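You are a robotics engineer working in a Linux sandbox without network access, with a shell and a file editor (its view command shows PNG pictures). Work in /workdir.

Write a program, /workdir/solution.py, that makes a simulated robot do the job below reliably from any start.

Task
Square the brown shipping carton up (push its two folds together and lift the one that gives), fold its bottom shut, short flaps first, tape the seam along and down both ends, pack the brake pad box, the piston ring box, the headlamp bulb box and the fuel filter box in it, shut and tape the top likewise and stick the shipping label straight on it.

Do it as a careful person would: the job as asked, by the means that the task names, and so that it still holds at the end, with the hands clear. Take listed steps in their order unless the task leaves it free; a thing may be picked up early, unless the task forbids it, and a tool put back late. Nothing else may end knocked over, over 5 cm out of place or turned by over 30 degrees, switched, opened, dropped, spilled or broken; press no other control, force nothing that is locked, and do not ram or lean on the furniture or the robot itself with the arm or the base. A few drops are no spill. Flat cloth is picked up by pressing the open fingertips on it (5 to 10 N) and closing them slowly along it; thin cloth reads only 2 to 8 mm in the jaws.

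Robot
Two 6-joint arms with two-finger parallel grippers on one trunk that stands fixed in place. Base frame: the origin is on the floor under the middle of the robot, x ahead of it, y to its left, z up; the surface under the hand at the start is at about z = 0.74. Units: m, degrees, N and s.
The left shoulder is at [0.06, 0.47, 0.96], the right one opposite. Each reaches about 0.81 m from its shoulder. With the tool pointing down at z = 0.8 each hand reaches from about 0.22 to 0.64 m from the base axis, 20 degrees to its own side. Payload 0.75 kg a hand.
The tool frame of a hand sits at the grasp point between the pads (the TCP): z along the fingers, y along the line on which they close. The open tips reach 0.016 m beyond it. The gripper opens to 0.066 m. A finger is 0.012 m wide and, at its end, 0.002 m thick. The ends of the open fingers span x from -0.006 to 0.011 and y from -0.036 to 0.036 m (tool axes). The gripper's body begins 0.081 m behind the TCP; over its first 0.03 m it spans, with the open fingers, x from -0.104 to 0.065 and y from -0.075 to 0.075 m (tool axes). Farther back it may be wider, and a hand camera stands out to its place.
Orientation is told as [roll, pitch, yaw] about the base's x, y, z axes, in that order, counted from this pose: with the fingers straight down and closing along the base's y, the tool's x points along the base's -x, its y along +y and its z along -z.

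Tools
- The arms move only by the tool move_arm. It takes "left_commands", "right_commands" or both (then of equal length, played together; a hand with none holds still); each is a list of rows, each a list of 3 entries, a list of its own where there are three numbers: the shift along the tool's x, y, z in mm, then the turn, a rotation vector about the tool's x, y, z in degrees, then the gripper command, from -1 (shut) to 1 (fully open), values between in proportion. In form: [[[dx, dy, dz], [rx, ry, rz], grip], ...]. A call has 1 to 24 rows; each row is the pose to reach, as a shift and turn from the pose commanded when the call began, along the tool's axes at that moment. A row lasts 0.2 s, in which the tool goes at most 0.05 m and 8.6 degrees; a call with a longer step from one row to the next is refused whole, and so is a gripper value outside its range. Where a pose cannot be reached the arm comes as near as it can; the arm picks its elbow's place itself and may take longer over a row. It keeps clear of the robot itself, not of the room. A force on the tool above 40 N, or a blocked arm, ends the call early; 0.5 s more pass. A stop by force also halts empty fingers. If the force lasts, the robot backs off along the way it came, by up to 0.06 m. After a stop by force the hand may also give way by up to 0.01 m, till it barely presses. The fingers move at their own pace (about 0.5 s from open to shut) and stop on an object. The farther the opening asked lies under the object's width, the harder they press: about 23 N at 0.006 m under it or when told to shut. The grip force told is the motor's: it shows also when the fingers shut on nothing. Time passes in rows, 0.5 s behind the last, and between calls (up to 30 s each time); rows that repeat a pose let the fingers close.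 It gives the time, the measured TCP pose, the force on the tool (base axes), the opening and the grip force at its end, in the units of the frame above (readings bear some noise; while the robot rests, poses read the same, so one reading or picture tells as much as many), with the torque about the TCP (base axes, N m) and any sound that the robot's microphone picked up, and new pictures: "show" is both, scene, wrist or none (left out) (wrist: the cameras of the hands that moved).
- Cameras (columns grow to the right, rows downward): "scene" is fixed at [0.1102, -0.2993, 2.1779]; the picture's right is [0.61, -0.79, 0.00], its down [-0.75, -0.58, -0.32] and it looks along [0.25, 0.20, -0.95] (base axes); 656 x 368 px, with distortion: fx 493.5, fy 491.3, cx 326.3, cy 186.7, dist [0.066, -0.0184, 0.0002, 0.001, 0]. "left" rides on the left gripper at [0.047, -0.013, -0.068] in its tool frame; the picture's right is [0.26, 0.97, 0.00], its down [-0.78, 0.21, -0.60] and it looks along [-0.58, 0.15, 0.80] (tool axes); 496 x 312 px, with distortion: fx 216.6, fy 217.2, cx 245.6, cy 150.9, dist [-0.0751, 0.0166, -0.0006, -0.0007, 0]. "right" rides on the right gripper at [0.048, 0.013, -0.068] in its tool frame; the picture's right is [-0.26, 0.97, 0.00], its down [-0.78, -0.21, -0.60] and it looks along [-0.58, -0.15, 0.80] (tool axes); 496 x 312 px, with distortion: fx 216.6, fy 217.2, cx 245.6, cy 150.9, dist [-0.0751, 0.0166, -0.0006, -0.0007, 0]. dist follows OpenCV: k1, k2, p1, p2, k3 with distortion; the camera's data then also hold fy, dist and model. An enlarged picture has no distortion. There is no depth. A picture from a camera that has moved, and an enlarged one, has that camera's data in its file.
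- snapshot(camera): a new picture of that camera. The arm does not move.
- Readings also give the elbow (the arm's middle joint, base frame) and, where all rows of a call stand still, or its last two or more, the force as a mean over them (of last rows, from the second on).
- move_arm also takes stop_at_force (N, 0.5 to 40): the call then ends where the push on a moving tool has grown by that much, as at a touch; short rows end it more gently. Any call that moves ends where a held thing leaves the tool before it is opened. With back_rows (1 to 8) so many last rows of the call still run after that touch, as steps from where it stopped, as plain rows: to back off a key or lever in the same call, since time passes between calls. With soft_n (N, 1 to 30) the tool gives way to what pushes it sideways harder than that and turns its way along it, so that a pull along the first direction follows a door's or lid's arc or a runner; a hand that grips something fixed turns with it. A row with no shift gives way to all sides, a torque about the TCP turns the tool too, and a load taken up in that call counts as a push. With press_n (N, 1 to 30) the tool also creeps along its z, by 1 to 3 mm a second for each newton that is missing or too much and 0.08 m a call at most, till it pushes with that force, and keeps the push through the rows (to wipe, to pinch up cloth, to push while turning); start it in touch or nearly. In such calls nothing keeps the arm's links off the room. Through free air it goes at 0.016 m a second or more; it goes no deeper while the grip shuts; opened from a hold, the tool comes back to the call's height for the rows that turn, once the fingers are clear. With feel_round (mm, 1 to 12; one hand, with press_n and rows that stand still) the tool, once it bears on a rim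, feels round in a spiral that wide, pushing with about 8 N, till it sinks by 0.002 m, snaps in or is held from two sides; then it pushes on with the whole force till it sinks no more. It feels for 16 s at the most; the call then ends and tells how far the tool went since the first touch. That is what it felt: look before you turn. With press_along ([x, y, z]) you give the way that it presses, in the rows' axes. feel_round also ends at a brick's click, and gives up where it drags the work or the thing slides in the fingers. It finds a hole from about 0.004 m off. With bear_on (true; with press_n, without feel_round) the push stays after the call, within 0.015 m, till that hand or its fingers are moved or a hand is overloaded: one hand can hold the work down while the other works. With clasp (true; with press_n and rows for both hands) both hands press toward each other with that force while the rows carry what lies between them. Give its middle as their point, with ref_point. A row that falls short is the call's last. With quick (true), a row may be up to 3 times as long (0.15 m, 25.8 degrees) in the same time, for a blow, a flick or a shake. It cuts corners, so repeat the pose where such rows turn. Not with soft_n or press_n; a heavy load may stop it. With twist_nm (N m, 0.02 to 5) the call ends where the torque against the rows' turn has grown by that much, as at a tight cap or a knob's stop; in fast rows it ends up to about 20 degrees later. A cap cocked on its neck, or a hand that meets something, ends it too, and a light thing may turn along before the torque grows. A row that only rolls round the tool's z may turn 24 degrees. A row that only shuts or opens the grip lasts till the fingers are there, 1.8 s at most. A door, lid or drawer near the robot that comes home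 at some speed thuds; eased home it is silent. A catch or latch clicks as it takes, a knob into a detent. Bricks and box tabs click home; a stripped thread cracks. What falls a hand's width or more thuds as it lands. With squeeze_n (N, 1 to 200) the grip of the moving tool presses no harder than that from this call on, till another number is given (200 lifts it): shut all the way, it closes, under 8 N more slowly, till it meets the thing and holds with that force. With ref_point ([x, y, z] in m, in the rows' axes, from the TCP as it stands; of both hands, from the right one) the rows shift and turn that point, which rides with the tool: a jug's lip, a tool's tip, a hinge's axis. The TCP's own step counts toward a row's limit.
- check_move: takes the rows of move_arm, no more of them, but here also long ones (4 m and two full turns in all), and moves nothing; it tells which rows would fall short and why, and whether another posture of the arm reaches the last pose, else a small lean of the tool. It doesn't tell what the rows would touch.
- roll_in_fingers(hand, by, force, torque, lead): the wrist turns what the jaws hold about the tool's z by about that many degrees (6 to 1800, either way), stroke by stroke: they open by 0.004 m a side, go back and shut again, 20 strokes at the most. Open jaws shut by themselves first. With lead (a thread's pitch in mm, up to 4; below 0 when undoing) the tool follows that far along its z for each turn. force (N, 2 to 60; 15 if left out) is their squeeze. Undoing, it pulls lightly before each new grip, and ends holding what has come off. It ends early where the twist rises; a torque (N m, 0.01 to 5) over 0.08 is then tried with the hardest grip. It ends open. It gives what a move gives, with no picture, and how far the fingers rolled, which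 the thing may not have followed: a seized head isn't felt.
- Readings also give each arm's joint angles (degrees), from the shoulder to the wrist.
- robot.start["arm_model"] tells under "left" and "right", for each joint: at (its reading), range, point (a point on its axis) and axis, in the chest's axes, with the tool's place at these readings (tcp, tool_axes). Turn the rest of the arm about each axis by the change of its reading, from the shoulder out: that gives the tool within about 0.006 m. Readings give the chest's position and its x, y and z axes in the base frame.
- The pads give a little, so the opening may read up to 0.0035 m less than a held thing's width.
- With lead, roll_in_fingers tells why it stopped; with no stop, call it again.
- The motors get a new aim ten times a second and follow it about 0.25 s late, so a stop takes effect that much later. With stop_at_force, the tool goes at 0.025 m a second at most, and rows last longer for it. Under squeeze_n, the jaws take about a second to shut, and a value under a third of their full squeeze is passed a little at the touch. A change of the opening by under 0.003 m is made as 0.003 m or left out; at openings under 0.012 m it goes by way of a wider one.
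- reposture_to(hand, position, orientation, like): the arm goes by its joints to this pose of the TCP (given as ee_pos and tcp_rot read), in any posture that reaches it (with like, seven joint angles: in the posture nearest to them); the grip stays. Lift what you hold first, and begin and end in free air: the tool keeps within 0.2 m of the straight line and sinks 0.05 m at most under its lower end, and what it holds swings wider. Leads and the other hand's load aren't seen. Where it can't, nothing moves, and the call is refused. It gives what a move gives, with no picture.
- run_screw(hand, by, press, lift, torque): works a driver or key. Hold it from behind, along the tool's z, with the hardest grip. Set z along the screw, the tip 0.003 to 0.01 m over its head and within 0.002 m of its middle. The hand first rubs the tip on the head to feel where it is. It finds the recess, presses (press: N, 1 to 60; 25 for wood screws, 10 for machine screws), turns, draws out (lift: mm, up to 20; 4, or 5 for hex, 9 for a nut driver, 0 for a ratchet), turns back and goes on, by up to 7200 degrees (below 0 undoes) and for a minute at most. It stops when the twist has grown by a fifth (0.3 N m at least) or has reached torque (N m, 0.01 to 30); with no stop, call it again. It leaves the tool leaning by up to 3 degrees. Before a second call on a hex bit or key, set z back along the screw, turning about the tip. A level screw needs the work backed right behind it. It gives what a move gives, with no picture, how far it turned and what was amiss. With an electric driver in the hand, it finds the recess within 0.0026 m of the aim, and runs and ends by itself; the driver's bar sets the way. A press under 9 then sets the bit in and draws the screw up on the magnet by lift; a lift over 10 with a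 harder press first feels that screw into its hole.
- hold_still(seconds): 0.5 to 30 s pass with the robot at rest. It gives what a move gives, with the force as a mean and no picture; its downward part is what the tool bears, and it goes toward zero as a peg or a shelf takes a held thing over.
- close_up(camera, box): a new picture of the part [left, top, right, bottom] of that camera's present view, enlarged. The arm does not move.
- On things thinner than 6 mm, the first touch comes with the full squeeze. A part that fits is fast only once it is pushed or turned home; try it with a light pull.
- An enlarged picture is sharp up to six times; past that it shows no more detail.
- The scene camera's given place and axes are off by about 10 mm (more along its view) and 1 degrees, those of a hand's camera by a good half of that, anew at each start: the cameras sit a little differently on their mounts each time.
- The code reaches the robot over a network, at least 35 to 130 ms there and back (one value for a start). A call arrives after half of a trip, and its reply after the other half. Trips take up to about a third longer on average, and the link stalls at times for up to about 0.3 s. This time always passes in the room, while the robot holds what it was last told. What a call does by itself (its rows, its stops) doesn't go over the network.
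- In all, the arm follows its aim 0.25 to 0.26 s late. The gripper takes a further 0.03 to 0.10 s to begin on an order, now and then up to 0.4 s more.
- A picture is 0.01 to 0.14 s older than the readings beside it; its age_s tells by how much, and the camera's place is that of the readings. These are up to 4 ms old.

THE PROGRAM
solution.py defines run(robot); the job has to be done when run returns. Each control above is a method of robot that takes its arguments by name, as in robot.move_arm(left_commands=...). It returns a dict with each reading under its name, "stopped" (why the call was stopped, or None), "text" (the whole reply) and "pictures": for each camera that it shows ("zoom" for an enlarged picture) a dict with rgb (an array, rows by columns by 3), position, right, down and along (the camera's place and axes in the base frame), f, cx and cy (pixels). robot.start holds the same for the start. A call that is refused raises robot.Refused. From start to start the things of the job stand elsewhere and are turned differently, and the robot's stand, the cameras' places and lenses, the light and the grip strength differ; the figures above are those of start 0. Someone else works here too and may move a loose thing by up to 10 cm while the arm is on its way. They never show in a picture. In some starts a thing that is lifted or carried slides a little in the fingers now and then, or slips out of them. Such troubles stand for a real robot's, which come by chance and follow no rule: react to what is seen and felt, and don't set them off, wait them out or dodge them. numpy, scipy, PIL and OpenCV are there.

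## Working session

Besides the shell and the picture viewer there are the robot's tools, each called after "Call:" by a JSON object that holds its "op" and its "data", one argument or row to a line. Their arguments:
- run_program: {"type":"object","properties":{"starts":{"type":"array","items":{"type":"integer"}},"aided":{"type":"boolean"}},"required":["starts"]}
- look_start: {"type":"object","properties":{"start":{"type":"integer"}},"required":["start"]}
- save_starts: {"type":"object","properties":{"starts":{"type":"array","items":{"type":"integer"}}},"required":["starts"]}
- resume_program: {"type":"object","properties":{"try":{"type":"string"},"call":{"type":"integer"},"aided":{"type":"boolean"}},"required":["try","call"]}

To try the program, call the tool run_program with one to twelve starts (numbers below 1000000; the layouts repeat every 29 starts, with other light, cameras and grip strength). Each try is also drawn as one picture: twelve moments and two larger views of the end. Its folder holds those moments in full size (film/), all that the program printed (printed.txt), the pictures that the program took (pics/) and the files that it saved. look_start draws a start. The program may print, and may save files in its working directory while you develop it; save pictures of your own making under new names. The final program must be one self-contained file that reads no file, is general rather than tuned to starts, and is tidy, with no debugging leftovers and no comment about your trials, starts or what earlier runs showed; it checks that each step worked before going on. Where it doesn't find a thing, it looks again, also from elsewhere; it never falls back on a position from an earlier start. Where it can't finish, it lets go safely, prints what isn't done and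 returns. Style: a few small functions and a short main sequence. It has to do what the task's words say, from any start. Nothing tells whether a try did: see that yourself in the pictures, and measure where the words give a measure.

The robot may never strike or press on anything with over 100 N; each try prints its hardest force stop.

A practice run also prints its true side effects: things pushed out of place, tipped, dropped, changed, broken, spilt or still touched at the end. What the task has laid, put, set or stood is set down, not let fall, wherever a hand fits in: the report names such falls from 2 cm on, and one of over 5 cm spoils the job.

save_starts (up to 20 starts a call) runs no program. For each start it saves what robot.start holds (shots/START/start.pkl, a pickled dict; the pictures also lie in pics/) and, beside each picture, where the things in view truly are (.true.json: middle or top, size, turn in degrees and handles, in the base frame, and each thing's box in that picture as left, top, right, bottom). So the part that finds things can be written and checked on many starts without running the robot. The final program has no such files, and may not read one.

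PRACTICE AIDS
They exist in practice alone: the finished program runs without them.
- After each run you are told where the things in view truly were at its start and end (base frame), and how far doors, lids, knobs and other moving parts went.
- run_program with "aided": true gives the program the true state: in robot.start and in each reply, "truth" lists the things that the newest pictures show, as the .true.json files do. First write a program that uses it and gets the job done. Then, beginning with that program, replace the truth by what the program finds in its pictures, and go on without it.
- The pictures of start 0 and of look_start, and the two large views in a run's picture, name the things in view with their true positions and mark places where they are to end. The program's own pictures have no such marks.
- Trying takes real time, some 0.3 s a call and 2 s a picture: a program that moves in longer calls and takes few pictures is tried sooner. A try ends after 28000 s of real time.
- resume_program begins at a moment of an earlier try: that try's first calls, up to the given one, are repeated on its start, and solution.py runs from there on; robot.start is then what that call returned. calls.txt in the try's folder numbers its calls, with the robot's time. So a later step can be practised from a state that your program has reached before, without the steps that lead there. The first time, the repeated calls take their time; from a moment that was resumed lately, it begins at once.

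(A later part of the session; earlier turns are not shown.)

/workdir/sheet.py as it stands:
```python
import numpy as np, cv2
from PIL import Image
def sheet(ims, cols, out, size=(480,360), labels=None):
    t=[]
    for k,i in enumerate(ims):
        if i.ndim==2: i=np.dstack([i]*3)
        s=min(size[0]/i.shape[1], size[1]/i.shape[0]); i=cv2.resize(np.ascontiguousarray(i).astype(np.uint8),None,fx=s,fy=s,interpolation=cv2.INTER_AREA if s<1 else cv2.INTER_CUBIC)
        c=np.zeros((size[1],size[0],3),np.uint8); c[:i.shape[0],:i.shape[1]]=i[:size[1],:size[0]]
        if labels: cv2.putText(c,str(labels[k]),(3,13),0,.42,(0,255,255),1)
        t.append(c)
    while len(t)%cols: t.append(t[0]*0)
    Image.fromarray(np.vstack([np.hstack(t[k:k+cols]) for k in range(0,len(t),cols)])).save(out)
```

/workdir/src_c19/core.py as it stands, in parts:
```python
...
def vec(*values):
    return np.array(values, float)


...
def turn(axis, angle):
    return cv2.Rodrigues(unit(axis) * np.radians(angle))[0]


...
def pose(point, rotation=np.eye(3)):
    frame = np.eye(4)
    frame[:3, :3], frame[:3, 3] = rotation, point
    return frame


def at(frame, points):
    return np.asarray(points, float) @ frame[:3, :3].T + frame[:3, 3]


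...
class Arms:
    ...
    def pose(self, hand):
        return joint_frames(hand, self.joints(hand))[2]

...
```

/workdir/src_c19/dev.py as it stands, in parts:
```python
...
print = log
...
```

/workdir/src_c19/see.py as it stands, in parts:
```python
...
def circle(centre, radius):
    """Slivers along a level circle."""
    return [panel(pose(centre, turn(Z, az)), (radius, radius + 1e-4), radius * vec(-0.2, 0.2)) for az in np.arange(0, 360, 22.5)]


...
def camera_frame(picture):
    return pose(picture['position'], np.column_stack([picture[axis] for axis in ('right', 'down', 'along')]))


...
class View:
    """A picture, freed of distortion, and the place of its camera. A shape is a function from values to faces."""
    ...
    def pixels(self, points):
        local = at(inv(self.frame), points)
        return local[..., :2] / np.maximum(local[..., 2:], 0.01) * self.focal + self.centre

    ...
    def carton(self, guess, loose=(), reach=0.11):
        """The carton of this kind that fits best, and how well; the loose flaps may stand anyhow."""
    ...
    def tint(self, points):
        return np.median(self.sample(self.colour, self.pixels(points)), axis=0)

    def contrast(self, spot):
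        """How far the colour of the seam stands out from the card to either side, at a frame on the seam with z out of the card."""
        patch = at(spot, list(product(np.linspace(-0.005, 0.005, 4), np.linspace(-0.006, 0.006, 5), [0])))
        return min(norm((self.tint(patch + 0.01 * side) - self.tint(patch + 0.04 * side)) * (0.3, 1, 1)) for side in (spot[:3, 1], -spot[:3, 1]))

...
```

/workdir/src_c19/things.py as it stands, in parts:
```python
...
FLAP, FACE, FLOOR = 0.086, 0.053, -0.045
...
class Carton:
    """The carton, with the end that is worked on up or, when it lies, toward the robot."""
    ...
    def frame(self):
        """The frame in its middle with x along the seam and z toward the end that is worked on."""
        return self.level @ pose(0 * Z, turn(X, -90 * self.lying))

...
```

```bash
cd /workdir; sed -n 1,320p src/see.py
```

```text
def panel(frame, xs, ys):
    """The corners of a rectangle in a frame's xy plane."""
    return at(frame, [(xs[i], ys[j], 0) for i, j in ((0, 0), (1, 0), (1, 1), (0, 1))])


def sheet(size, frame=np.eye(4)):
    return panel(frame, size[0] * vec(-0.5, 0.5), size[1] * vec(-0.5, 0.5))


def block(size):
    return [sheet(np.roll(size, -k - 1), pose(side * size[k] / 2 * axis, np.roll(np.eye(3), -k - 1, 1)))
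            for k, axis in enumerate((X, Y, Z)) for side in (-1, 1)]


def circle(centre, radius):
    """Slivers along a level circle."""
    return [panel(pose(centre, turn(Z, az)), (radius, radius + 1e-4), radius * vec(-0.2, 0.2)) for az in np.arange(0, 360, 22.5)]


def carton_faces(carton, eye):
    """The walls and flaps, each on the side of the card that faces the eye; tape hides the seam."""
    sealed = carton.taped and carton.shut
    faces = [sheet(size, carton.frame @ pose(FACE * Z)) for size in ((0.236, 0.178), (0.24, 0.048)) if sealed]
    for flap in (FAR, RIGHT_FLAP) if carton.shear == FLAT else range(4):
        (half, depth), angle = (0.085, 0.094) if flap in (NEAR, FAR) else (0.12, 0.102), carton.flaps[flap]
        wall = carton.hinge(flap) @ pose(0 * Z, turn(Y, -90))
        parts = [(wall, (-depth, 0), half)] + [(wall, (-depth - FLAP, -depth), half - 0.003)] * (not carton.based)
        parts += [(wall @ pose(0 * Z, turn(Y, -angle)), (-0.002 * (angle > 70), FLAP), half - 0.003)] * (not sealed)
        for frame, xs, width in parts:
            faces.append(panel(backed(frame, 0.002 * np.sign(frame[:3, 2] @ (frame[:3, 3] - eye))), xs, (-width, width)))
    return faces


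def free_edge(carton, flap):
    """A sliver along the free edge of a long flap."""
    return [panel(carton.hinge(flap) @ pose(0 * Z, turn(Y, -90 - carton.flaps[flap])), (FLAP - 1e-4, FLAP), (-0.117, 0.117))]


def gun_faces():
    roll = [face for up, radius in ((0.025, 0.054), (0.025, 0.037), (-0.024, 0.054)) for face in circle(vec(-0.104, 0.061, up), radius)]
    plate = [(x, y, -0.029) for x, y in ((-0.178, 0.017), (0, -0.003), (-0.073, 0.074), (-0.178, 0.074))]
    return [*block(vec(0.125, 0.02, 0.032)) + vec(-0.229, 0.035, 0), *roll, plate]


# ---------------------------------------------------------------- seeing

SCENE = 'scene'
DIRECTIONS, BLURS = 12, (1, 2.5, 6, 15)
FINE, MEDIUM, COARSE = range(3)
USUAL_ERRORS = np.concatenate([(0.004, 0.004, 0.008, 0.5, 0.5, 0.5)] * 2 + [(0.01, 0.01, 0.015, 1, 1, 1)]  # of the cameras' mounts,
                              + [(1.3, 0.8, 0.8, 2.5, 1.5, 2.5)] * 2 + [(0.03, 0.03, 3)])  # the joints and the carton's place
HUES = {BRAKE: (8, 16, 0.25), RING: (140, 30, 0.25), BULB: (81, 13, 0.58), FILTER: (-130, 35, 0.1)}  # middle, half width, least depth


def place_of(frame):
    return vec(*frame[:2, 3], azimuth(frame[:3, 0]))


def second(pair):
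    return pair[1]


def camera_frame(picture):
    return pose(picture['position'], np.column_stack([picture[axis] for axis in ('right', 'down', 'along')]))


def in_sight(eye, points, faces):
    """Which points no face hides."""
    origins, sides, rays = faces[:, 0] - eye, faces[:, (1, 3)] - faces[:, :1], points - eye
    normals = np.cross(sides[:, 0], sides[:, 1])
    shares = (origins * normals).sum(1) / (rays @ normals.T + 1e-15)
    hidden = (1 - shares) * norm(rays, axis=1, keepdims=True) > 0.0035
    for side in sides.swapaxes(0, 1):
        hidden &= np.abs((shares * (rays @ side.T) - (origins * side).sum(1)) / (side ** 2).sum(1) - 0.5) < 0.5
    return ~hidden.any(1)


class View:
    """A picture, freed of distortion, and the place of its camera. A shape is a function from values to faces."""

    def __init__(self, picture, frame):
        self.focal, self.centre = vec(picture['f'], picture.get('fy', picture['f'])), vec(picture['cx'], picture['cy'])
        lens = np.vstack([np.c_[np.diag(self.focal), self.centre], Z])
        self.rgb = cv2.undistort(picture['rgb'], lens, picture.get('dist', np.zeros(5))).astype(np.float32)
        self.frame, self.covered = frame, np.zeros(self.rgb.shape[:2], np.uint8)

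    @property
    def eye(self):
        return self.frame[:3, 3]

    def pixels(self, points):
        local = at(inv(self.frame), points)
        return local[..., :2] / np.maximum(local[..., 2:], 0.01) * self.focal + self.centre

    def on_level(self, pixel, height):
        """Where the ray through a pixel meets a level plane."""
        ray = self.frame[:3, :3] @ np.append((pixel - self.centre) / self.focal, 1)
        return self.eye + ray * (height - self.eye[2]) / ray[2]

    @staticmethod
    def sample(image, pixels):
        return cv2.remap(image, np.float32(pixels).reshape(1, -1, 2), None, cv2.INTER_NEAREST)[0]

    @cached_property
    def colour(self):
        """Brightness, red against green and green against blue, as logarithms so that shade changes only the first."""
        red, green, blue = cv2.split(np.log(cv2.GaussianBlur(self.rgb, (0, 0), 0.8) + 12))
        return cv2.merge([green, red - green, green - blue])

    @cached_property
    def edges(self):
        """For each blur and direction, how much more edge there is at a pixel than around it: a step, a crease or a row of flutes."""
        def slope(image, x, y):
            return cv2.filter2D(image, -1, (x * np.outer((1, 2, 1), (-1, 0, 1)) + y * np.outer((-1, 0, 1), (1, 2, 1))) / 8)

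        colour, spots = self.colour * np.float32((1, 2, 2)), np.dstack(np.meshgrid(*[np.arange(-8.0, 9)] * 2))
        maps = np.zeros((3, DIRECTIONS, *np.add(self.covered.shape, 2)), np.float16)
        for k, (x, y, _) in enumerate(heading(np.arange(0, 180, 180 / DIRECTIONS))):
            line, ripple = np.exp(-(spots @ (x, y)) ** 2 - (spots ** 2).sum(2) / 32), slope(colour[..., 0], y, -x)
            step, mean, size = (cv2.filter2D(image, -1, line / line.sum()) for image in (slope(colour, x, y), ripple, np.abs(ripple)))
            edge = np.hypot(norm(step, axis=2), 2 * slope(step[..., 0], x, y)) + 1.5 * (size - np.abs(mean))
            edge /= cv2.GaussianBlur(edge, (0, 0), 3) + 2 * np.median(edge)
            blurred = [cv2.GaussianBlur(edge, (0, 0), blur) for blur in BLURS]
            maps[:, k, 1:-1, 1:-1] = [(1 - self.covered) * (fine - coarse - least)
                                      for fine, coarse, least in zip(blurred, blurred[1:], (0.04, 0.02, 0))]
        return maps

    def outline(self, faces):
        """Points every few pixels on the edges in sight, as mixtures of the corners, with their directions and weights."""
        corners = np.reshape(faces, (-1, 3))
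        first = np.arange(len(corners))
        last = first + np.where(first % 4 == 3, -3, 1)
        ways = self.pixels(corners[last]) - self.pixels(corners[first])
        counts = np.minimum(norm(ways, axis=1) / 6, 50).round().astype(int)
        edges = np.repeat(first, counts)
        shares = ((np.arange(len(edges)) - (counts.cumsum() - counts)[edges] + 0.5) / counts[edges])[:, None]
        mix = np.eye(len(corners))[edges] * (1 - shares) + np.eye(len(corners))[last[edges]] * shares
        directions = np.round((azimuth(ways.T) + 90) * DIRECTIONS / 180).astype(int)[edges] % DIRECTIONS
        seen = in_sight(self.eye, mix @ corners, np.array(faces))
        pixels = self.pixels(mix[seen] @ corners)
        return mix[seen], directions[seen], 1 / KDTree(pixels).query_ball_point(pixels, 4.5, return_length=True)

    def scorer(self, shape, values, units, level):
        """A function that tells how well the shape's edges show after steps from these values, taken as linear in them."""
        mix, directions, weights = self.outline(shape(values))
        here, *moved = (self.pixels(mix @ np.reshape(shape(values + step / 10), (-1, 3))) for step in (0, *units))
        slopes, (_, height, width) = np.reshape([10 * (pixels - here) for pixels in moved], (len(units), here.size)), self.edges[level].shape

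        def score(steps):
            pixels = np.clip(here + (steps @ slopes).reshape(len(steps), -1, 2) + 1.5, 0, (width - 1, height - 1)).astype(int)
            return self.edges[level].take((directions * height + pixels[..., 1]) * width + pixels[..., 0]) @ weights

        return score

    def support(self, faces):
        return self.scorer(lambda _: faces, 0, [], FINE)(np.zeros((1, 0)))[0]

    def improve(self, shape, values, spread, level, cost=lambda values: 0, count=200):
        """A random search that narrows in on better values."""
        score, random = self.scorer(shape, values, np.diag(spread), level), np.random.default_rng(0)
        best, cloud = 0 * spread, np.eye(len(spread))
        for _ in range(5):
            steps = np.vstack([best, best + random.normal(size=(count, len(cloud))) @ cloud])
            elite = steps[np.argsort(cost(values + steps * spread) - score(steps))[:count // 10]]
            best, cloud = elite[0], (elite - elite.mean(0)) / np.sqrt(len(elite) / 1.5)
        return values + best * spread

    def refine(self, shape, values, spread, **options):
        for level, share in ((MEDIUM, 1), (MEDIUM, 0.5), (FINE, 0.3), (FINE, 0.15)):
            values = self.improve(shape, values, share * vec(*spread), level, **options)
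        return values

    def search(self, shape, guesses, reach, spread, cost=lambda values: 0):
        """The best values within reach of any of these guesses, which begin with x and y."""
        step, units = 5 * norm(self.eye - (*guesses[0][:2], TABLE)) / self.focal[0], np.eye(len(spread))[:2]
        grid, found = np.array(list(product(*(np.arange(-size, size, step) for size in reach)))), []
        for values in guesses:
            scores = self.scorer(shape, values, units * step, COARSE)(grid / step)
            for _ in range(3):
                found.append((scores.max(), values + grid[scores.argmax()] @ units))
                scores[norm(grid - grid[scores.argmax()], axis=1) < 3 * step] = -np.inf
        starts = [guesses[0]] + [values for _, values in sorted(found, key=lambda entry: -entry[0])[:6]]
        fits = [self.refine(shape, values, spread, cost=cost) for values in starts]
        return max(fits, key=lambda values: self.support(shape(values)) - cost(values))

    def find(self, model, height, guess, reach, turns, doubt=0.004):
        """The frame of a thing that lies level at this height, and the picture's support for it; the camera's height is in some doubt."""
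        def frame(values):
            point = vec(*values[:2], height)
            return pose(point + values[3] * (self.eye - point) / (self.eye[2] - height), turn(Z, values[2]))

        guesses = [vec(*guess, 0) + (0, 0, az, 0) for az in turns]
        best = frame(self.search(lambda values: at(frame(values), model), guesses, reach, (0.008, 0.008, 4, doubt),
                                 lambda values: 0.5 * (values[..., 3] / doubt) ** 2))
        return pose((*best[:2, 3], height), best[:3, :3]), self.support(at(best, model))

    def flat_carton(self):
        flat = Carton(0, 0, 0, FLAT, True)
        model = at(inv(flat.level), carton_faces(flat, Z))
        frame, support = self.find(model, flat.level[2, 3], vec(0.43, 0, 95), (0.14, 0.22), range(-21, 22, 7), 0.02)
        return Carton(*place_of(frame), FLAT, True), support

    def carton(self, guess, loose=(), reach=0.11):
        """The carton of this kind that fits best, and how well; the loose flaps may stand anyhow."""
        def state(values):
            return replace(guess, x=values[0], y=values[1], az=values[2], shear=values[3], flaps=tuple(values[4:]))

        def shape(values):
            return carton_faces(state(values), self.eye)

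        def cost(values):
            return np.abs(values - first) @ vec(20, 20, 0.05, 0.03, *(0.04 if flap in loose else 0.25 for flap in range(4)))

        def merit(values):
            return self.support(shape(values)) - cost(values)

        first, steps = vec(guess.x, guess.y, guess.az, guess.shear, *guess.flaps), np.eye(8)
        spread = vec(0.006, 0.006, 3, *[5 * (guess.shear != FLAT and not guess.shut)] * 5)
        skews = (0,) if guess.based or guess.shut or guess.shear == FLAT else (0, -12, 12)
        guesses = [first + az * steps[2] + skew * steps[3] for az in (0, -7, 7, -14, 14, -21, 21) for skew in skews]
        best = self.search(shape, guesses, (reach, reach), spread, cost)
        for flap in () if guess.shut else loose:
            best = max([best] + [best + (angle - best[4 + flap]) * steps[4 + flap] for angle in range(-48, 106, 3)], key=merit)
        best = self.refine(shape, best, spread / 2, cost=cost)
        return state(best), merit(best)

    def patches(self, mask, height):
        """The place and length of each patch in a mask, taken to lie at this height."""
        mask = cv2.morphologyEx(mask * (1 - self.covered), cv2.MORPH_OPEN, np.ones((3, 3)))
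        for contour in cv2.findContours(mask, cv2.RETR_EXTERNAL, cv2.CHAIN_APPROX_SIMPLE)[0]:
            middle, size, az = cv2.minAreaRect(np.float32([self.on_level(pixel, height)[:2] for pixel in contour[:, 0]]))
            yield vec(*middle, az + 90 * (size[1] > size[0])), max(size)

    def box(self, name, floor):
        """The frame of a box that stands at this level, and how well its edges and its colour show."""
        def merit(frame, support):
            top = at(frame, size * list(product(np.linspace(-0.4, 0.4, 7), np.linspace(-0.4, 0.4, 7), [0.5])))
            return support * norm(frame[:3, 3] - self.eye) / 0.23 * min(1, 2.5 * self.sample(mask, self.pixels(top)).mean())

        (hue, width, least), size, tint = HUES[name], GOODS[name], self.colour[..., 1] + 1j * self.colour[..., 2]
        mask = np.uint8((np.abs(wrapped(np.angle(tint, deg=True) - hue)) < width) & (np.abs(tint) > least))
        fits = [self.find(block(size), floor + size[2] / 2, guess, (0.025, 0.025), (0, -12, 12, 90))
                for guess, length in self.patches(mask, floor + size[2]) if 0.3 < length / size[0] < 2]
        return max(((frame, merit(frame, support)) for frame, support in fits), key=second, default=(None, 0))

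    def gun(self, guess, reach):
        return self.find(gun_faces(), GUN_LEVEL, guess, reach, (0, -10, 10, -20, 20))

    def label(self, height, guess, reach):
        """The label's frame and how well it shows, by its edges and by being the brightest thing round."""
        frame, support = self.find([sheet(LABEL)], height, guess, reach, (0, -8, 8))
        rims = vec(*LABEL, 0) * [[(along, across, 0) for along in np.linspace(0, 0.4, 5)] for across in (-0.44, 0.44)]
        inner, outer = min(self.tint(at(frame, rim))[0] for rim in rims), self.tint(at(frame, np.vstack(rims) * (1, 1.3, 0)))[0]
        return frame, support * (inner > outer + 0.25)

    def tint(self, points):
        return np.median(self.sample(self.colour, self.pixels(points)), axis=0)

    def contrast(self, spot):
        """How far the colour of the seam stands out from the card to either side, at a frame on the seam with z out of the card."""
        patch = at(spot, list(product(np.linspace(-0.005, 0.005, 4), np.linspace(-0.006, 0.006, 5), [0])))
        return min(norm((self.tint(patch + 0.01 * side) - self.tint(patch + 0.04 * side)) * (0.3, 1, 1)) for side in (spot[:3, 1], -spot[:3, 1]))

    def sighting(self, carton):
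        """The flat carton's frame as this picture has it, free in all six ways."""
        def frame(values):
            return shifted(nudge(vec(0, 0, *values[2:])) @ pose(0 * Z, turn(Z, carton.az)), vec(*values[:2], carton.level[2, 3]))

        model = at(inv(carton.level), carton_faces(carton, self.eye))
        return frame(self.search(lambda values: at(frame(values), model), [vec(carton.x, carton.y, 0, 0, 0, az) for az in (0, -5, 5)],
                                 (0.06, 0.06), (0.005, 0.005, 0.008, 2.5, 2.5, 2)))

    def snapped(self, carton, frame):
        """Points on the edges of a carton in this frame, the nearest spots on edges of the picture, and the normals there."""
        model = at(inv(carton.level), carton_faces(carton, self.eye))
        mix, directions, _ = self.outline(at(frame, model))
        points, normals = mix @ model.reshape(-1, 3), heading(directions * 180 / DIRECTIONS)[:, :2]
        spots = self.pixels(at(frame, points))[:, None] + np.linspace(-4, 4, 33)[:, None] * normals[:, None]
        places = [directions[:, None] + 0 * spots[..., 0], spots[..., 1] + 1, spots[..., 0] + 1]
        strength = map_coordinates(np.float32(self.edges[FINE]), places, order=1)
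        clear = strength.max(1) > 0.1
        return points[clear], spots[clear, strength[clear].argmax(1)], normals[clear]


class Sight:
    """The three cameras and where they truly sit: the scene camera in the room, the others on the hands."""

    def __init__(self, robot, arms):
        self.robot, self.arms, self.whole = robot, arms, robot.start['pictures'][SCENE]
        self.mounts = {hand: inv(arms.pose(hand)) @ camera_frame(robot.start['pictures'][hand]) for hand in SIDE}
        self.mounts[SCENE] = camera_frame(self.whole)

    def hidden(self, points, centres, radii):
        """Which points these balls hide from the scene camera."""
        eye = self.mounts[SCENE][:3, 3]
        rays = (points - eye) / norm(points - eye, axis=1, keepdims=True)
        return (norm(np.cross(rays[:, None], centres - eye), axis=-1) < radii + 0.025).any(1)

    def scene(self, middle, radius):
        """An enlarged view of what lies round a point, with the arms masked."""
        view = View(self.whole, self.mounts[SCENE])
        centre, half = view.pixels(middle), radius * view.focal[0] / norm(middle - view.eye) * vec(1, 0.75)
        box = np.clip([centre - half, centre + half], 0, view.covered.shape[::-1]).astype(int).ravel().tolist()
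        view = View(self.robot.close_up(camera=SCENE, box=box)['pictures']['zoom'], self.mounts[SCENE])
        for centres, radii in (arm_balls(hand, self.arms.joints(hand)) for hand in SIDE):
            for pixel, size in zip(view.pixels(centres), radii * view.focal[0] / norm(centres - view.eye, axis=1)):
                cv2.circle(view.covered, pixel.astype(int).tolist(), int(size), 1, -1)
        return view

    def wrist(self, hand):
        """A view from a hand's camera, with the dark fingers masked."""
        self.arms.wait(0.4)
        view = View(self.robot.snapshot(camera=hand)['pictures'][hand], self.arms.pose(hand) @ self.mounts[hand])
        dark = np.uint8(view.rgb.max(2) < 0.33 * np.percentile(view.rgb.max(2), 95))
        dark[:len(dark) // 4] = 0
        view.covered = cv2.dilate(cv2.morphologyEx(dark, cv2.MORPH_OPEN, np.ones((7, 7))), np.ones((9, 9)))
        return view
```

```bash
cd /workdir; cat pm.py; python3 pm.py 183_start1008 606 610 614 618 622 626 630 634 638; cp v/a.png v/b.png; ls runs/183_start1014/pics | grep png | tr '\n' ' '; echo; ls runs/183_start1009/pics | grep png | tr '\n' ' '
```

```text
import sys, glob, numpy as np
from PIL import Image
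from sheet import sheet
run=sys.argv[1]; fs=[glob.glob(f'runs/{run}/pics/{int(n):03d}_*.png')[0] for n in sys.argv[2:]]
sheet([np.array(Image.open(f).convert('RGB')) for f in fs],3,'v/a.png',(496,312),[f.split('/')[-1] for f in fs])
000_left.png 000_right.png 000_scene.png 004_zoom.png 011_left.png 016_left.png 020_left.png 024_left.png 029_left.png 033_left.png 040_left.png 043_zoom.png 047_right.png 051_right.png 055_right.png 059_right.png 063_right.png 070_right.png 072_zoom.png 073_zoom.png 090_zoom.png 092_zoom.png 093_zoom.png 096_zoom.png 1033_zoom.png 1034_zoom.png 1038_left.png 1042_right.png 104_zoom.png 113_zoom.png 123_zoom.png 125_zoom.png 133_zoom.png 142_zoom.png 152_zoom.png 154_zoom.png 162_zoom.png 171_zoom.png 181_zoom.png 183_zoom.png 191_zoom.png 199_zoom.png 211_zoom.png 215_zoom.png 222_zoom.png 231_zoom.png 249_zoom.png 254_right.png 255_zoom.png 260_zoom.png 272_zoom.png 274_zoom.png 284_zoom.png 296_zoom.png 297_zoom.png 299_zoom.png 306_zoom.png 324_zoom.png 325_zoom.png 331_zoom.png 348_zoom.png 349_zoom.png 358_zoom.png 377_zoom.png 378_zoom.png 379_zoom.png 389_zoom.png 420_zoom.png 421_zoom.png 427_left.png 431_left.png 521_zoom.png 522_zoom.png 526_left.png 532_right.png 534_zoom.png 542_zoom.png 562_zoom.png 566_zoom.png 572_zoom.png 594_zoom.png 595_zoom.png 600_left.png 604_left.png 715_zoom.png 716_zoom.png 720_left.png 724_right.png 730_zoom.png 735_left.png 739_left.png 812_zoom.png 813_zoom.png 817_left.png 821_right.png 831_zoom.png 835_left.png 839_left.png 883_zoom.png 884_zoom.png 888_left.png 892_right.png 898_zoom.png 902_left.png 906_left.png 965_zoom.png 966_zoom.png 971_left.png 975_right.png 981_zoom.png 985_left.png 989_left.png 
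000_left.png 000_right.png 000_scene.png 002_zoom.png 008_left.png 013_left.png 017_left.png 020_left.png 024_left.png 031_left.png 034_zoom.png 039_right.png 044_right.png 048_right.png 052_right.png 056_right.png 060_right.png 067_right.png 070_zoom.png 071_zoom.png 087_zoom.png 093_zoom.png 094_zoom.png 095_zoom.png 105_zoom.png 117_zoom.png 122_zoom.png 132_zoom.png 141_zoom.png 152_zoom.png 157_zoom.png 167_zoom.png 178_zoom.png 182_zoom.png 193_zoom.png 201_zoom.png 213_zoom.png 219_zoom.png 228_zoom.png 248_zoom.png 252_right.png 253_zoom.png 259_zoom.png 270_zoom.png 271_zoom.png 278_zoom.png 293_zoom.png 294_zoom.png 295_zoom.png 305_zoom.png 324_zoom.png 325_zoom.png 334_zoom.png 353_zoom.png 354_zoom.png 365_zoom.png 383_zoom.png 384_zoom.png 385_zoom.png 396_zoom.png 424_zoom.png 425_zoom.png 430_left.png 434_left.png 555_zoom.png 556_zoom.png 562_left.png 568_right.png 575_zoom.png 579_left.png 584_left.png 594_zoom.png 600_left.png 604_left.png 654_zoom.png 655_zoom.png 659_left.png 663_right.png 673_zoom.png 677_left.png 681_left.png 688_zoom.png 693_left.png 697_left.png 709_zoom.png 714_left.png 719_left.png 773_zoom.png 774_zoom.png 778_left.png 783_right.png 791_zoom.png 798_left.png 802_left.png 810_zoom.png 814_left.png 818_left.png 
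```

View /workdir/v/b.png

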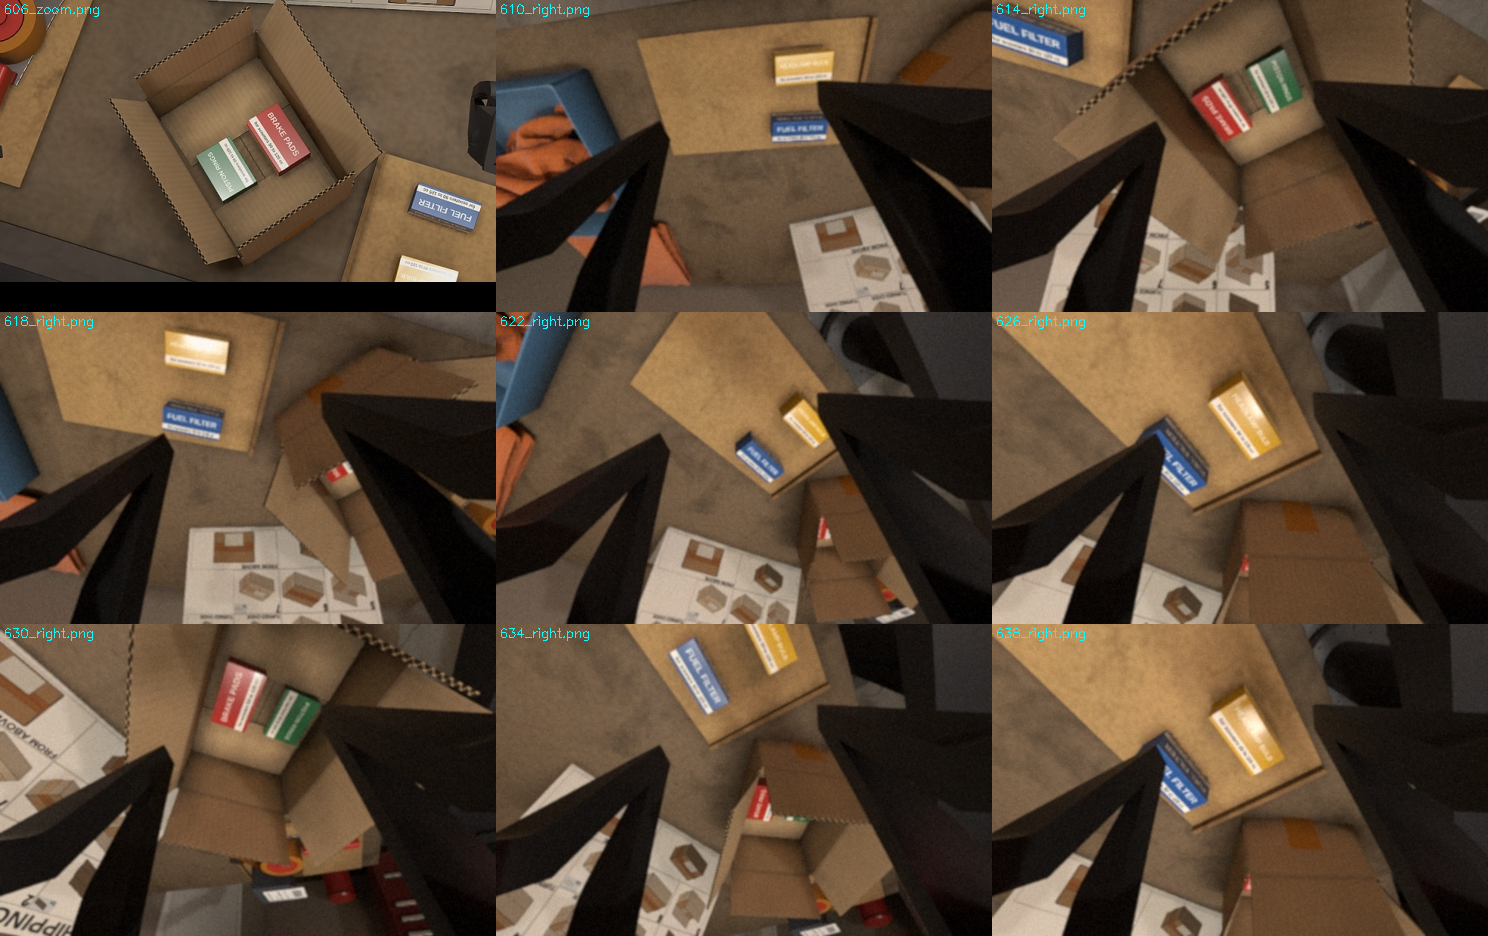

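```bash
cd /workdir; python3 pm.py 183_start1014 522 526 532 716 720 724 813 817 821 966 971 975 1034 1038 1042
```

```text
(no output)
```

View /workdir/v/a.png

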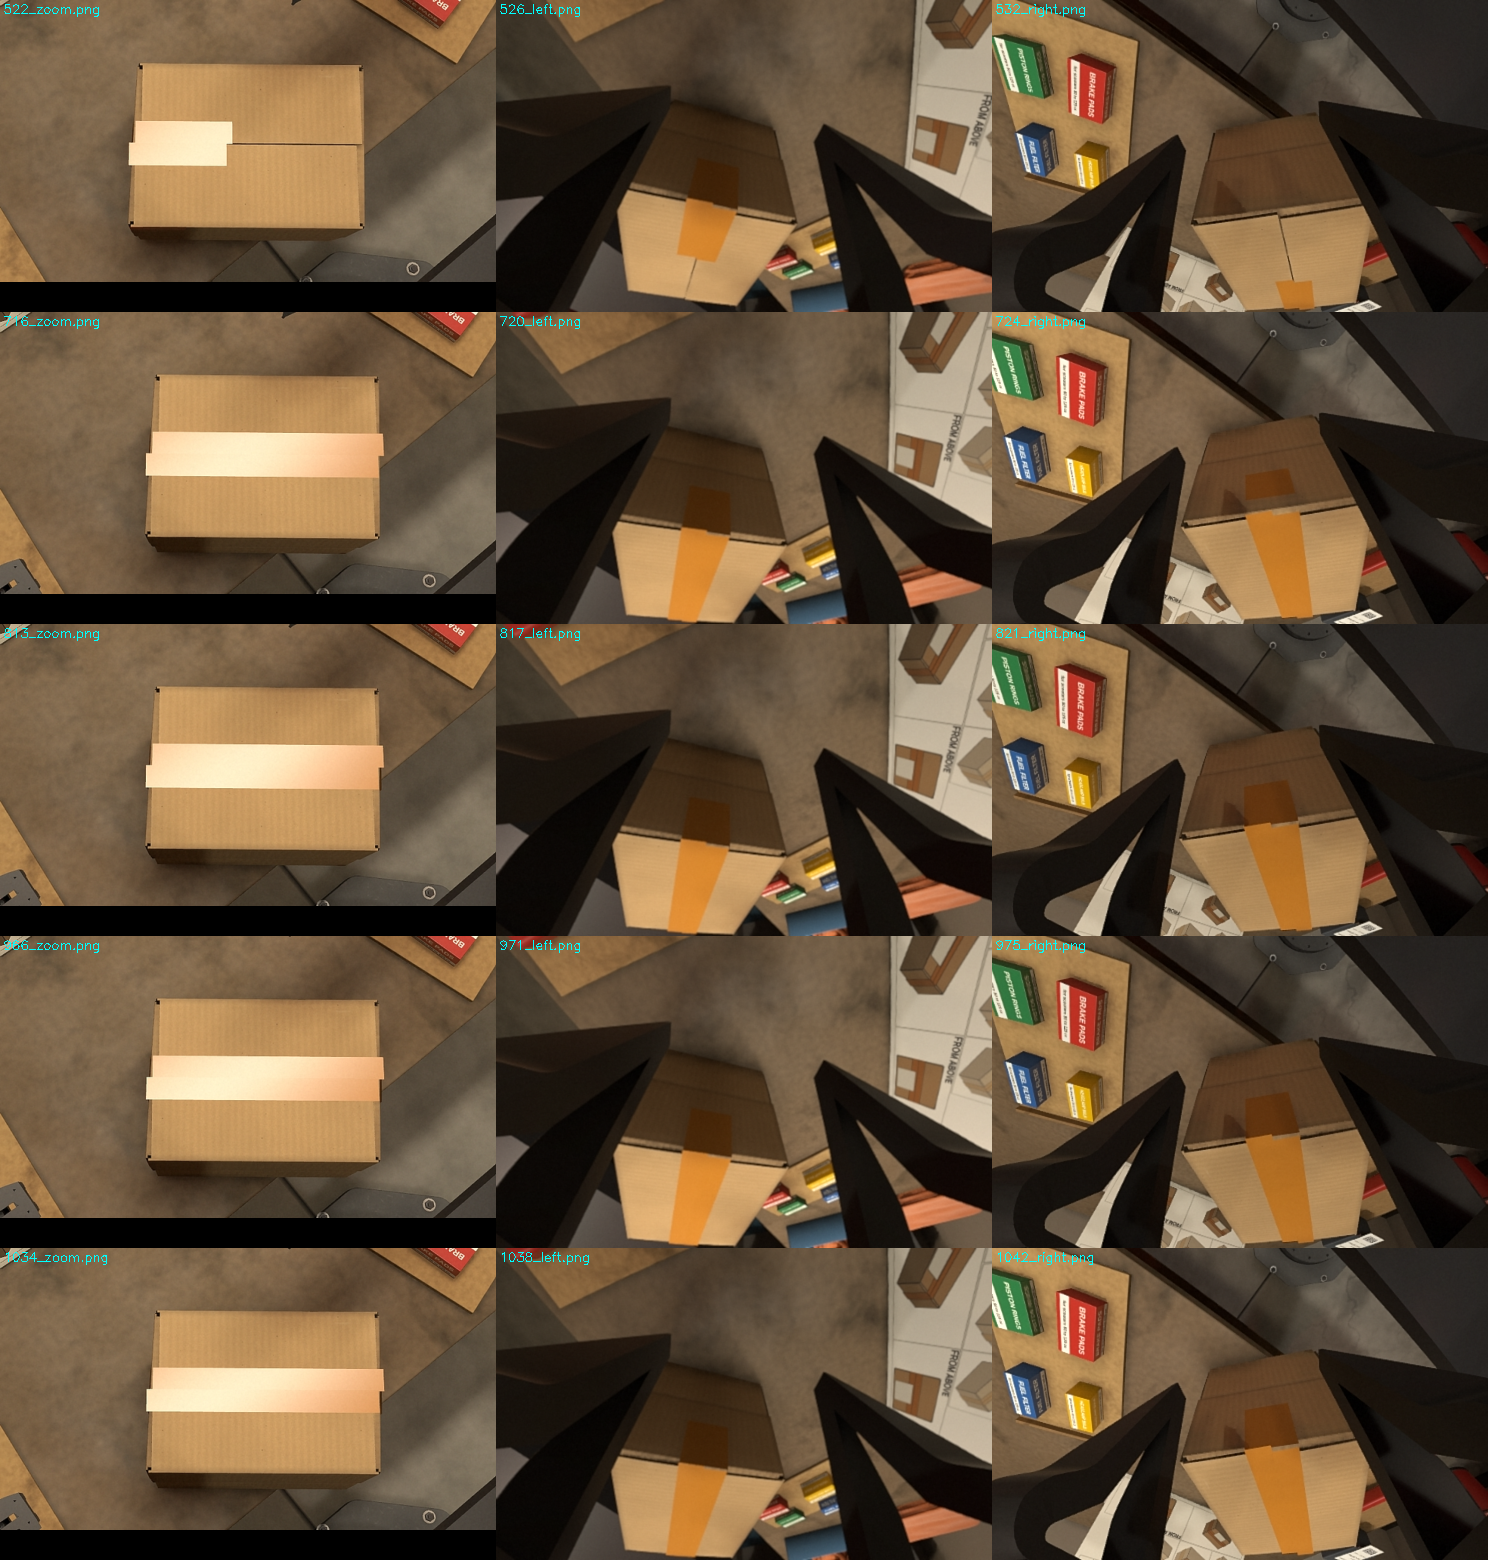

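```bash
cd /workdir; cat > t14.py <<'E'
exec(open('ctx.py').read())
from PIL import Image
def load(run,n):
    f=glob.glob(f'runs/{run}/pics/{n:03d}_*.png')[0]; d=json.load(open(f[:-3]+'json')); d['rgb']=np.array(Image.open(f).convert('RGB'))
    if 'dist' in d: d['dist']=np.array(d['dist'])
    return View(d,camera_frame(d))
if __name__=='__main__':
  ims=[]
  for n,end in ((720,1),(817,1),(971,1),(821,-1)):
    v=load('183_start1014',n)
    c,m=v.carton(Carton(0.417,0.066,51,92,False,False,(90,90,90,90),True))
    print(n,c,round(m))
    im=cv2.resize(v.rgb.clip(0,255).astype(np.uint8),None,fx=2,fy=2); im=np.uint8(np.clip(im*1.6,0,255))
    for down in np.arange(.006,.07,.006):
        spot=c.frame@pose(vec(end * 0.124, 0, FACE - down), turn(Y, 90 * end))
        patch = at(spot, list(product(np.linspace(-0.005, 0.005, 4), np.linspace(-0.006, 0.006, 5), [0])))
        print('  ',round(down*1000),round(v.contrast(spot),3),[ (v.tint(patch + 0.01 * side) - v.tint(patch + 0.04 * side)).round(2) for side in (spot[:3, 1], -spot[:3, 1])])
        for s in (-.04,-.01,.01,.04): cv2.circle(im,(2*v.pixels(spot[:3,3]+s*spot[:3,1])).astype(int).tolist(),1,(0,255,0),-1)
    ims.append(im)
  montage(ims,2,'v/a.png',(992,624))
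E
sed -n 1,74p src/things.py | grep -n "class Carton" -A16; python3 t14.py
```

```text
23:class Carton:
24-    """The carton, with the end that is worked on up or, when it lies, toward the robot."""
25-    x: float
26-    y: float
27-    az: float
28-    shear: float = 90
29-    lying: bool = False
30-    based: bool = False  # whether the other end is shut
31-    flaps: tuple = (0, 0, 0, 0)
32-    taped: bool = False
33-
34-    @property
35-    def level(self):
36-        """The frame in its middle with x along the seam and z up."""
37-        height = 0.004 + 0.085 * np.sin(np.radians(self.shear)) if self.lying else FACE if self.based else 0.137
38-        return pose(vec(self.x, self.y, TABLE + height), turn(Z, self.az))
39-
720 Carton(x=np.float64(0.4091210892799171), y=np.float64(0.05306035219635883), az=np.float64(44.59598304324596), shear=np.float64(92.0), lying=False, based=False, flaps=(np.float64(90.0), np.float64(90.0), np.float64(90.0), np.float64(90.0)), taped=True) 7
   6 0.461 [array([-0.23,  0.19,  0.41], dtype=float32), array([-0.54,  0.21,  0.42], dtype=float32)]
   12 0.45 [array([-0.17,  0.19,  0.41], dtype=float32), array([-0.22,  0.2 ,  0.43], dtype=float32)]
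   18 0.46 [array([-0.16,  0.18,  0.42], dtype=float32), array([-0.21,  0.19,  0.41], dtype=float32)]
   24 0.453 [array([-0.15,  0.18,  0.42], dtype=float32), array([-0.2 ,  0.19,  0.41], dtype=float32)]
   30 0.451 [array([-0.15,  0.19,  0.41], dtype=float32), array([-0.18,  0.19,  0.42], dtype=float32)]
   36 0.446 [array([-0.15,  0.18,  0.4 ], dtype=float32), array([-0.2 ,  0.19,  0.44], dtype=float32)]
   42 0.469 [array([-0.13,  0.18,  0.43], dtype=float32), array([-0.21,  0.2 ,  0.44], dtype=float32)]
   48 0.491 [array([-0.14,  0.18,  0.46], dtype=float32), array([-0.21,  0.2 ,  0.45], dtype=float32)]
   54 0.484 [array([-0.15,  0.18,  0.45], dtype=float32), array([-0.22,  0.19,  0.45], dtype=float32)]
   60 0.386 [array([-0.14,  0.17,  0.4 ], dtype=float32), array([-0.2 ,  0.15,  0.35], dtype=float32)]
   66 0.085 [array([-0.03,  0.04,  0.08], dtype=float32), array([-0.1 ,  0.05,  0.08], dtype=float32)]
817 Carton(x=np.float64(0.4086315887259145), y=np.float64(0.054255727602389225), az=np.float64(44.332919242549714), shear=np.float64(92.0), lying=False, based=False, flaps=(np.float64(90.0), np.float64(90.0), np.float64(90.0), np.float64(90.0)), taped=True) 7
   6 0.491 [array([-0.22,  0.2 ,  0.45], dtype=float32), array([-0.58,  0.22,  0.47], dtype=float32)]
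   12 0.475 [array([-0.18,  0.19,  0.44], dtype=float32), array([-0.22,  0.19,  0.43], dtype=float32)]
   18 0.458 [array([-0.17,  0.18,  0.44], dtype=float32), array([-0.22,  0.19,  0.41], dtype=float32)]
   24 0.44 [array([-0.17,  0.18,  0.44], dtype=float32), array([-0.2 ,  0.19,  0.39], dtype=float32)]
   30 0.462 [array([-0.16,  0.18,  0.43], dtype=float32), array([-0.2 ,  0.19,  0.42], dtype=float32)]
   36 0.455 [array([-0.17,  0.19,  0.41], dtype=float32), array([-0.2 ,  0.18,  0.42], dtype=float32)]
   42 0.457 [array([-0.15,  0.19,  0.42], dtype=float32), array([-0.21,  0.18,  0.44], dtype=float32)]
   48 0.476 [array([-0.16,  0.18,  0.44], dtype=float32), array([-0.21,  0.19,  0.45], dtype=float32)]
   54 0.468 [array([-0.15,  0.17,  0.43], dtype=float32), array([-0.21,  0.19,  0.43], dtype=float32)]
   60 0.366 [array([-0.13,  0.15,  0.36], dtype=float32), array([-0.19,  0.16,  0.33], dtype=float32)]
   66 0.073 [array([-0.04,  0.04,  0.06], dtype=float32), array([-0.1 ,  0.04,  0.08], dtype=float32)]
971 Carton(x=np.float64(0.4088219920921504), y=np.float64(0.05430853746362491), az=np.float64(45.01951196473733), shear=np.float64(92.0), lying=False, based=False, flaps=(np.float64(90.0), np.float64(90.0), np.float64(90.0), np.float64(90.0)), taped=True) 7
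   6 0.498 [array([-0.26,  0.2 ,  0.45], dtype=float32), array([-0.54,  0.22,  0.45], dtype=float32)]
   12 0.485 [array([-0.19,  0.19,  0.45], dtype=float32), array([-0.24,  0.2 ,  0.44], dtype=float32)]
   18 0.468 [array([-0.16,  0.18,  0.43], dtype=float32), array([-0.22,  0.19,  0.44], dtype=float32)]
   24 0.455 [array([-0.15,  0.18,  0.41], dtype=float32), array([-0.21,  0.19,  0.44], dtype=float32)]
   30 0.465 [array([-0.16,  0.18,  0.43], dtype=float32), array([-0.2 ,  0.19,  0.44], dtype=float32)]
   36 0.469 [array([-0.15,  0.18,  0.43], dtype=float32), array([-0.2 ,  0.19,  0.45], dtype=float32)]
   42 0.481 [array([-0.15,  0.18,  0.44], dtype=float32), array([-0.21,  0.19,  0.44], dtype=float32)]
   48 0.481 [array([-0.16,  0.18,  0.45], dtype=float32), array([-0.21,  0.19,  0.44], dtype=float32)]
   54 0.482 [array([-0.16,  0.19,  0.44], dtype=float32), array([-0.22,  0.19,  0.44], dtype=float32)]
   60 0.389 [array([-0.13,  0.16,  0.35], dtype=float32), array([-0.2 ,  0.17,  0.36], dtype=float32)]
   66 0.063 [array([-0.03,  0.03,  0.06], dtype=float32), array([-0.11,  0.05,  0.08], dtype=float32)]
821 Carton(x=np.float64(0.4229484334682704), y=np.float64(0.0778111214222677), az=np.float64(47.94549091753524), shear=np.float64(92.0), lying=False, based=False, flaps=(np.float64(90.0), np.float64(90.0), np.float64(90.0), np.float64(90.0)), taped=True) 8
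   6 0.471 [array([-0.23,  0.22,  0.41], dtype=float32), array([0.12, 0.2 , 0.55], dtype=float32)]
   12 0.521 [array([-0.18,  0.23,  0.48], dtype=float32), array([-0.02,  0.24,  0.46], dtype=float32)]
   18 0.465 [array([-0.18,  0.22,  0.46], dtype=float32), array([0.14, 0.16, 0.44], dtype=float32)]
   24 0.438 [array([-0.18,  0.22,  0.44], dtype=float32), array([0.19, 0.13, 0.42], dtype=float32)]
   30 0.433 [array([-0.2 ,  0.21,  0.44], dtype=float32), array([0.19, 0.12, 0.41], dtype=float32)]
   36 0.43 [array([-0.19,  0.21,  0.44], dtype=float32), array([0.14, 0.11, 0.41], dtype=float32)]
   42 0.439 [array([-0.17,  0.2 ,  0.44], dtype=float32), array([0.03, 0.15, 0.41], dtype=float32)]
   48 0.465 [array([-0.18,  0.2 ,  0.43], dtype=float32), array([-0.1 ,  0.18,  0.43], dtype=float32)]
   54 0.462 [array([-0.2 ,  0.2 ,  0.42], dtype=float32), array([-0.13,  0.19,  0.42], dtype=float32)]
   60 0.443 [array([-0.17,  0.19,  0.4 ], dtype=float32), array([-0.14,  0.18,  0.4 ], dtype=float32)]
   66 0.108 [array([-0.07,  0.07,  0.08], dtype=float32), array([-0.09,  0.11,  0.19], dtype=float32)]
```

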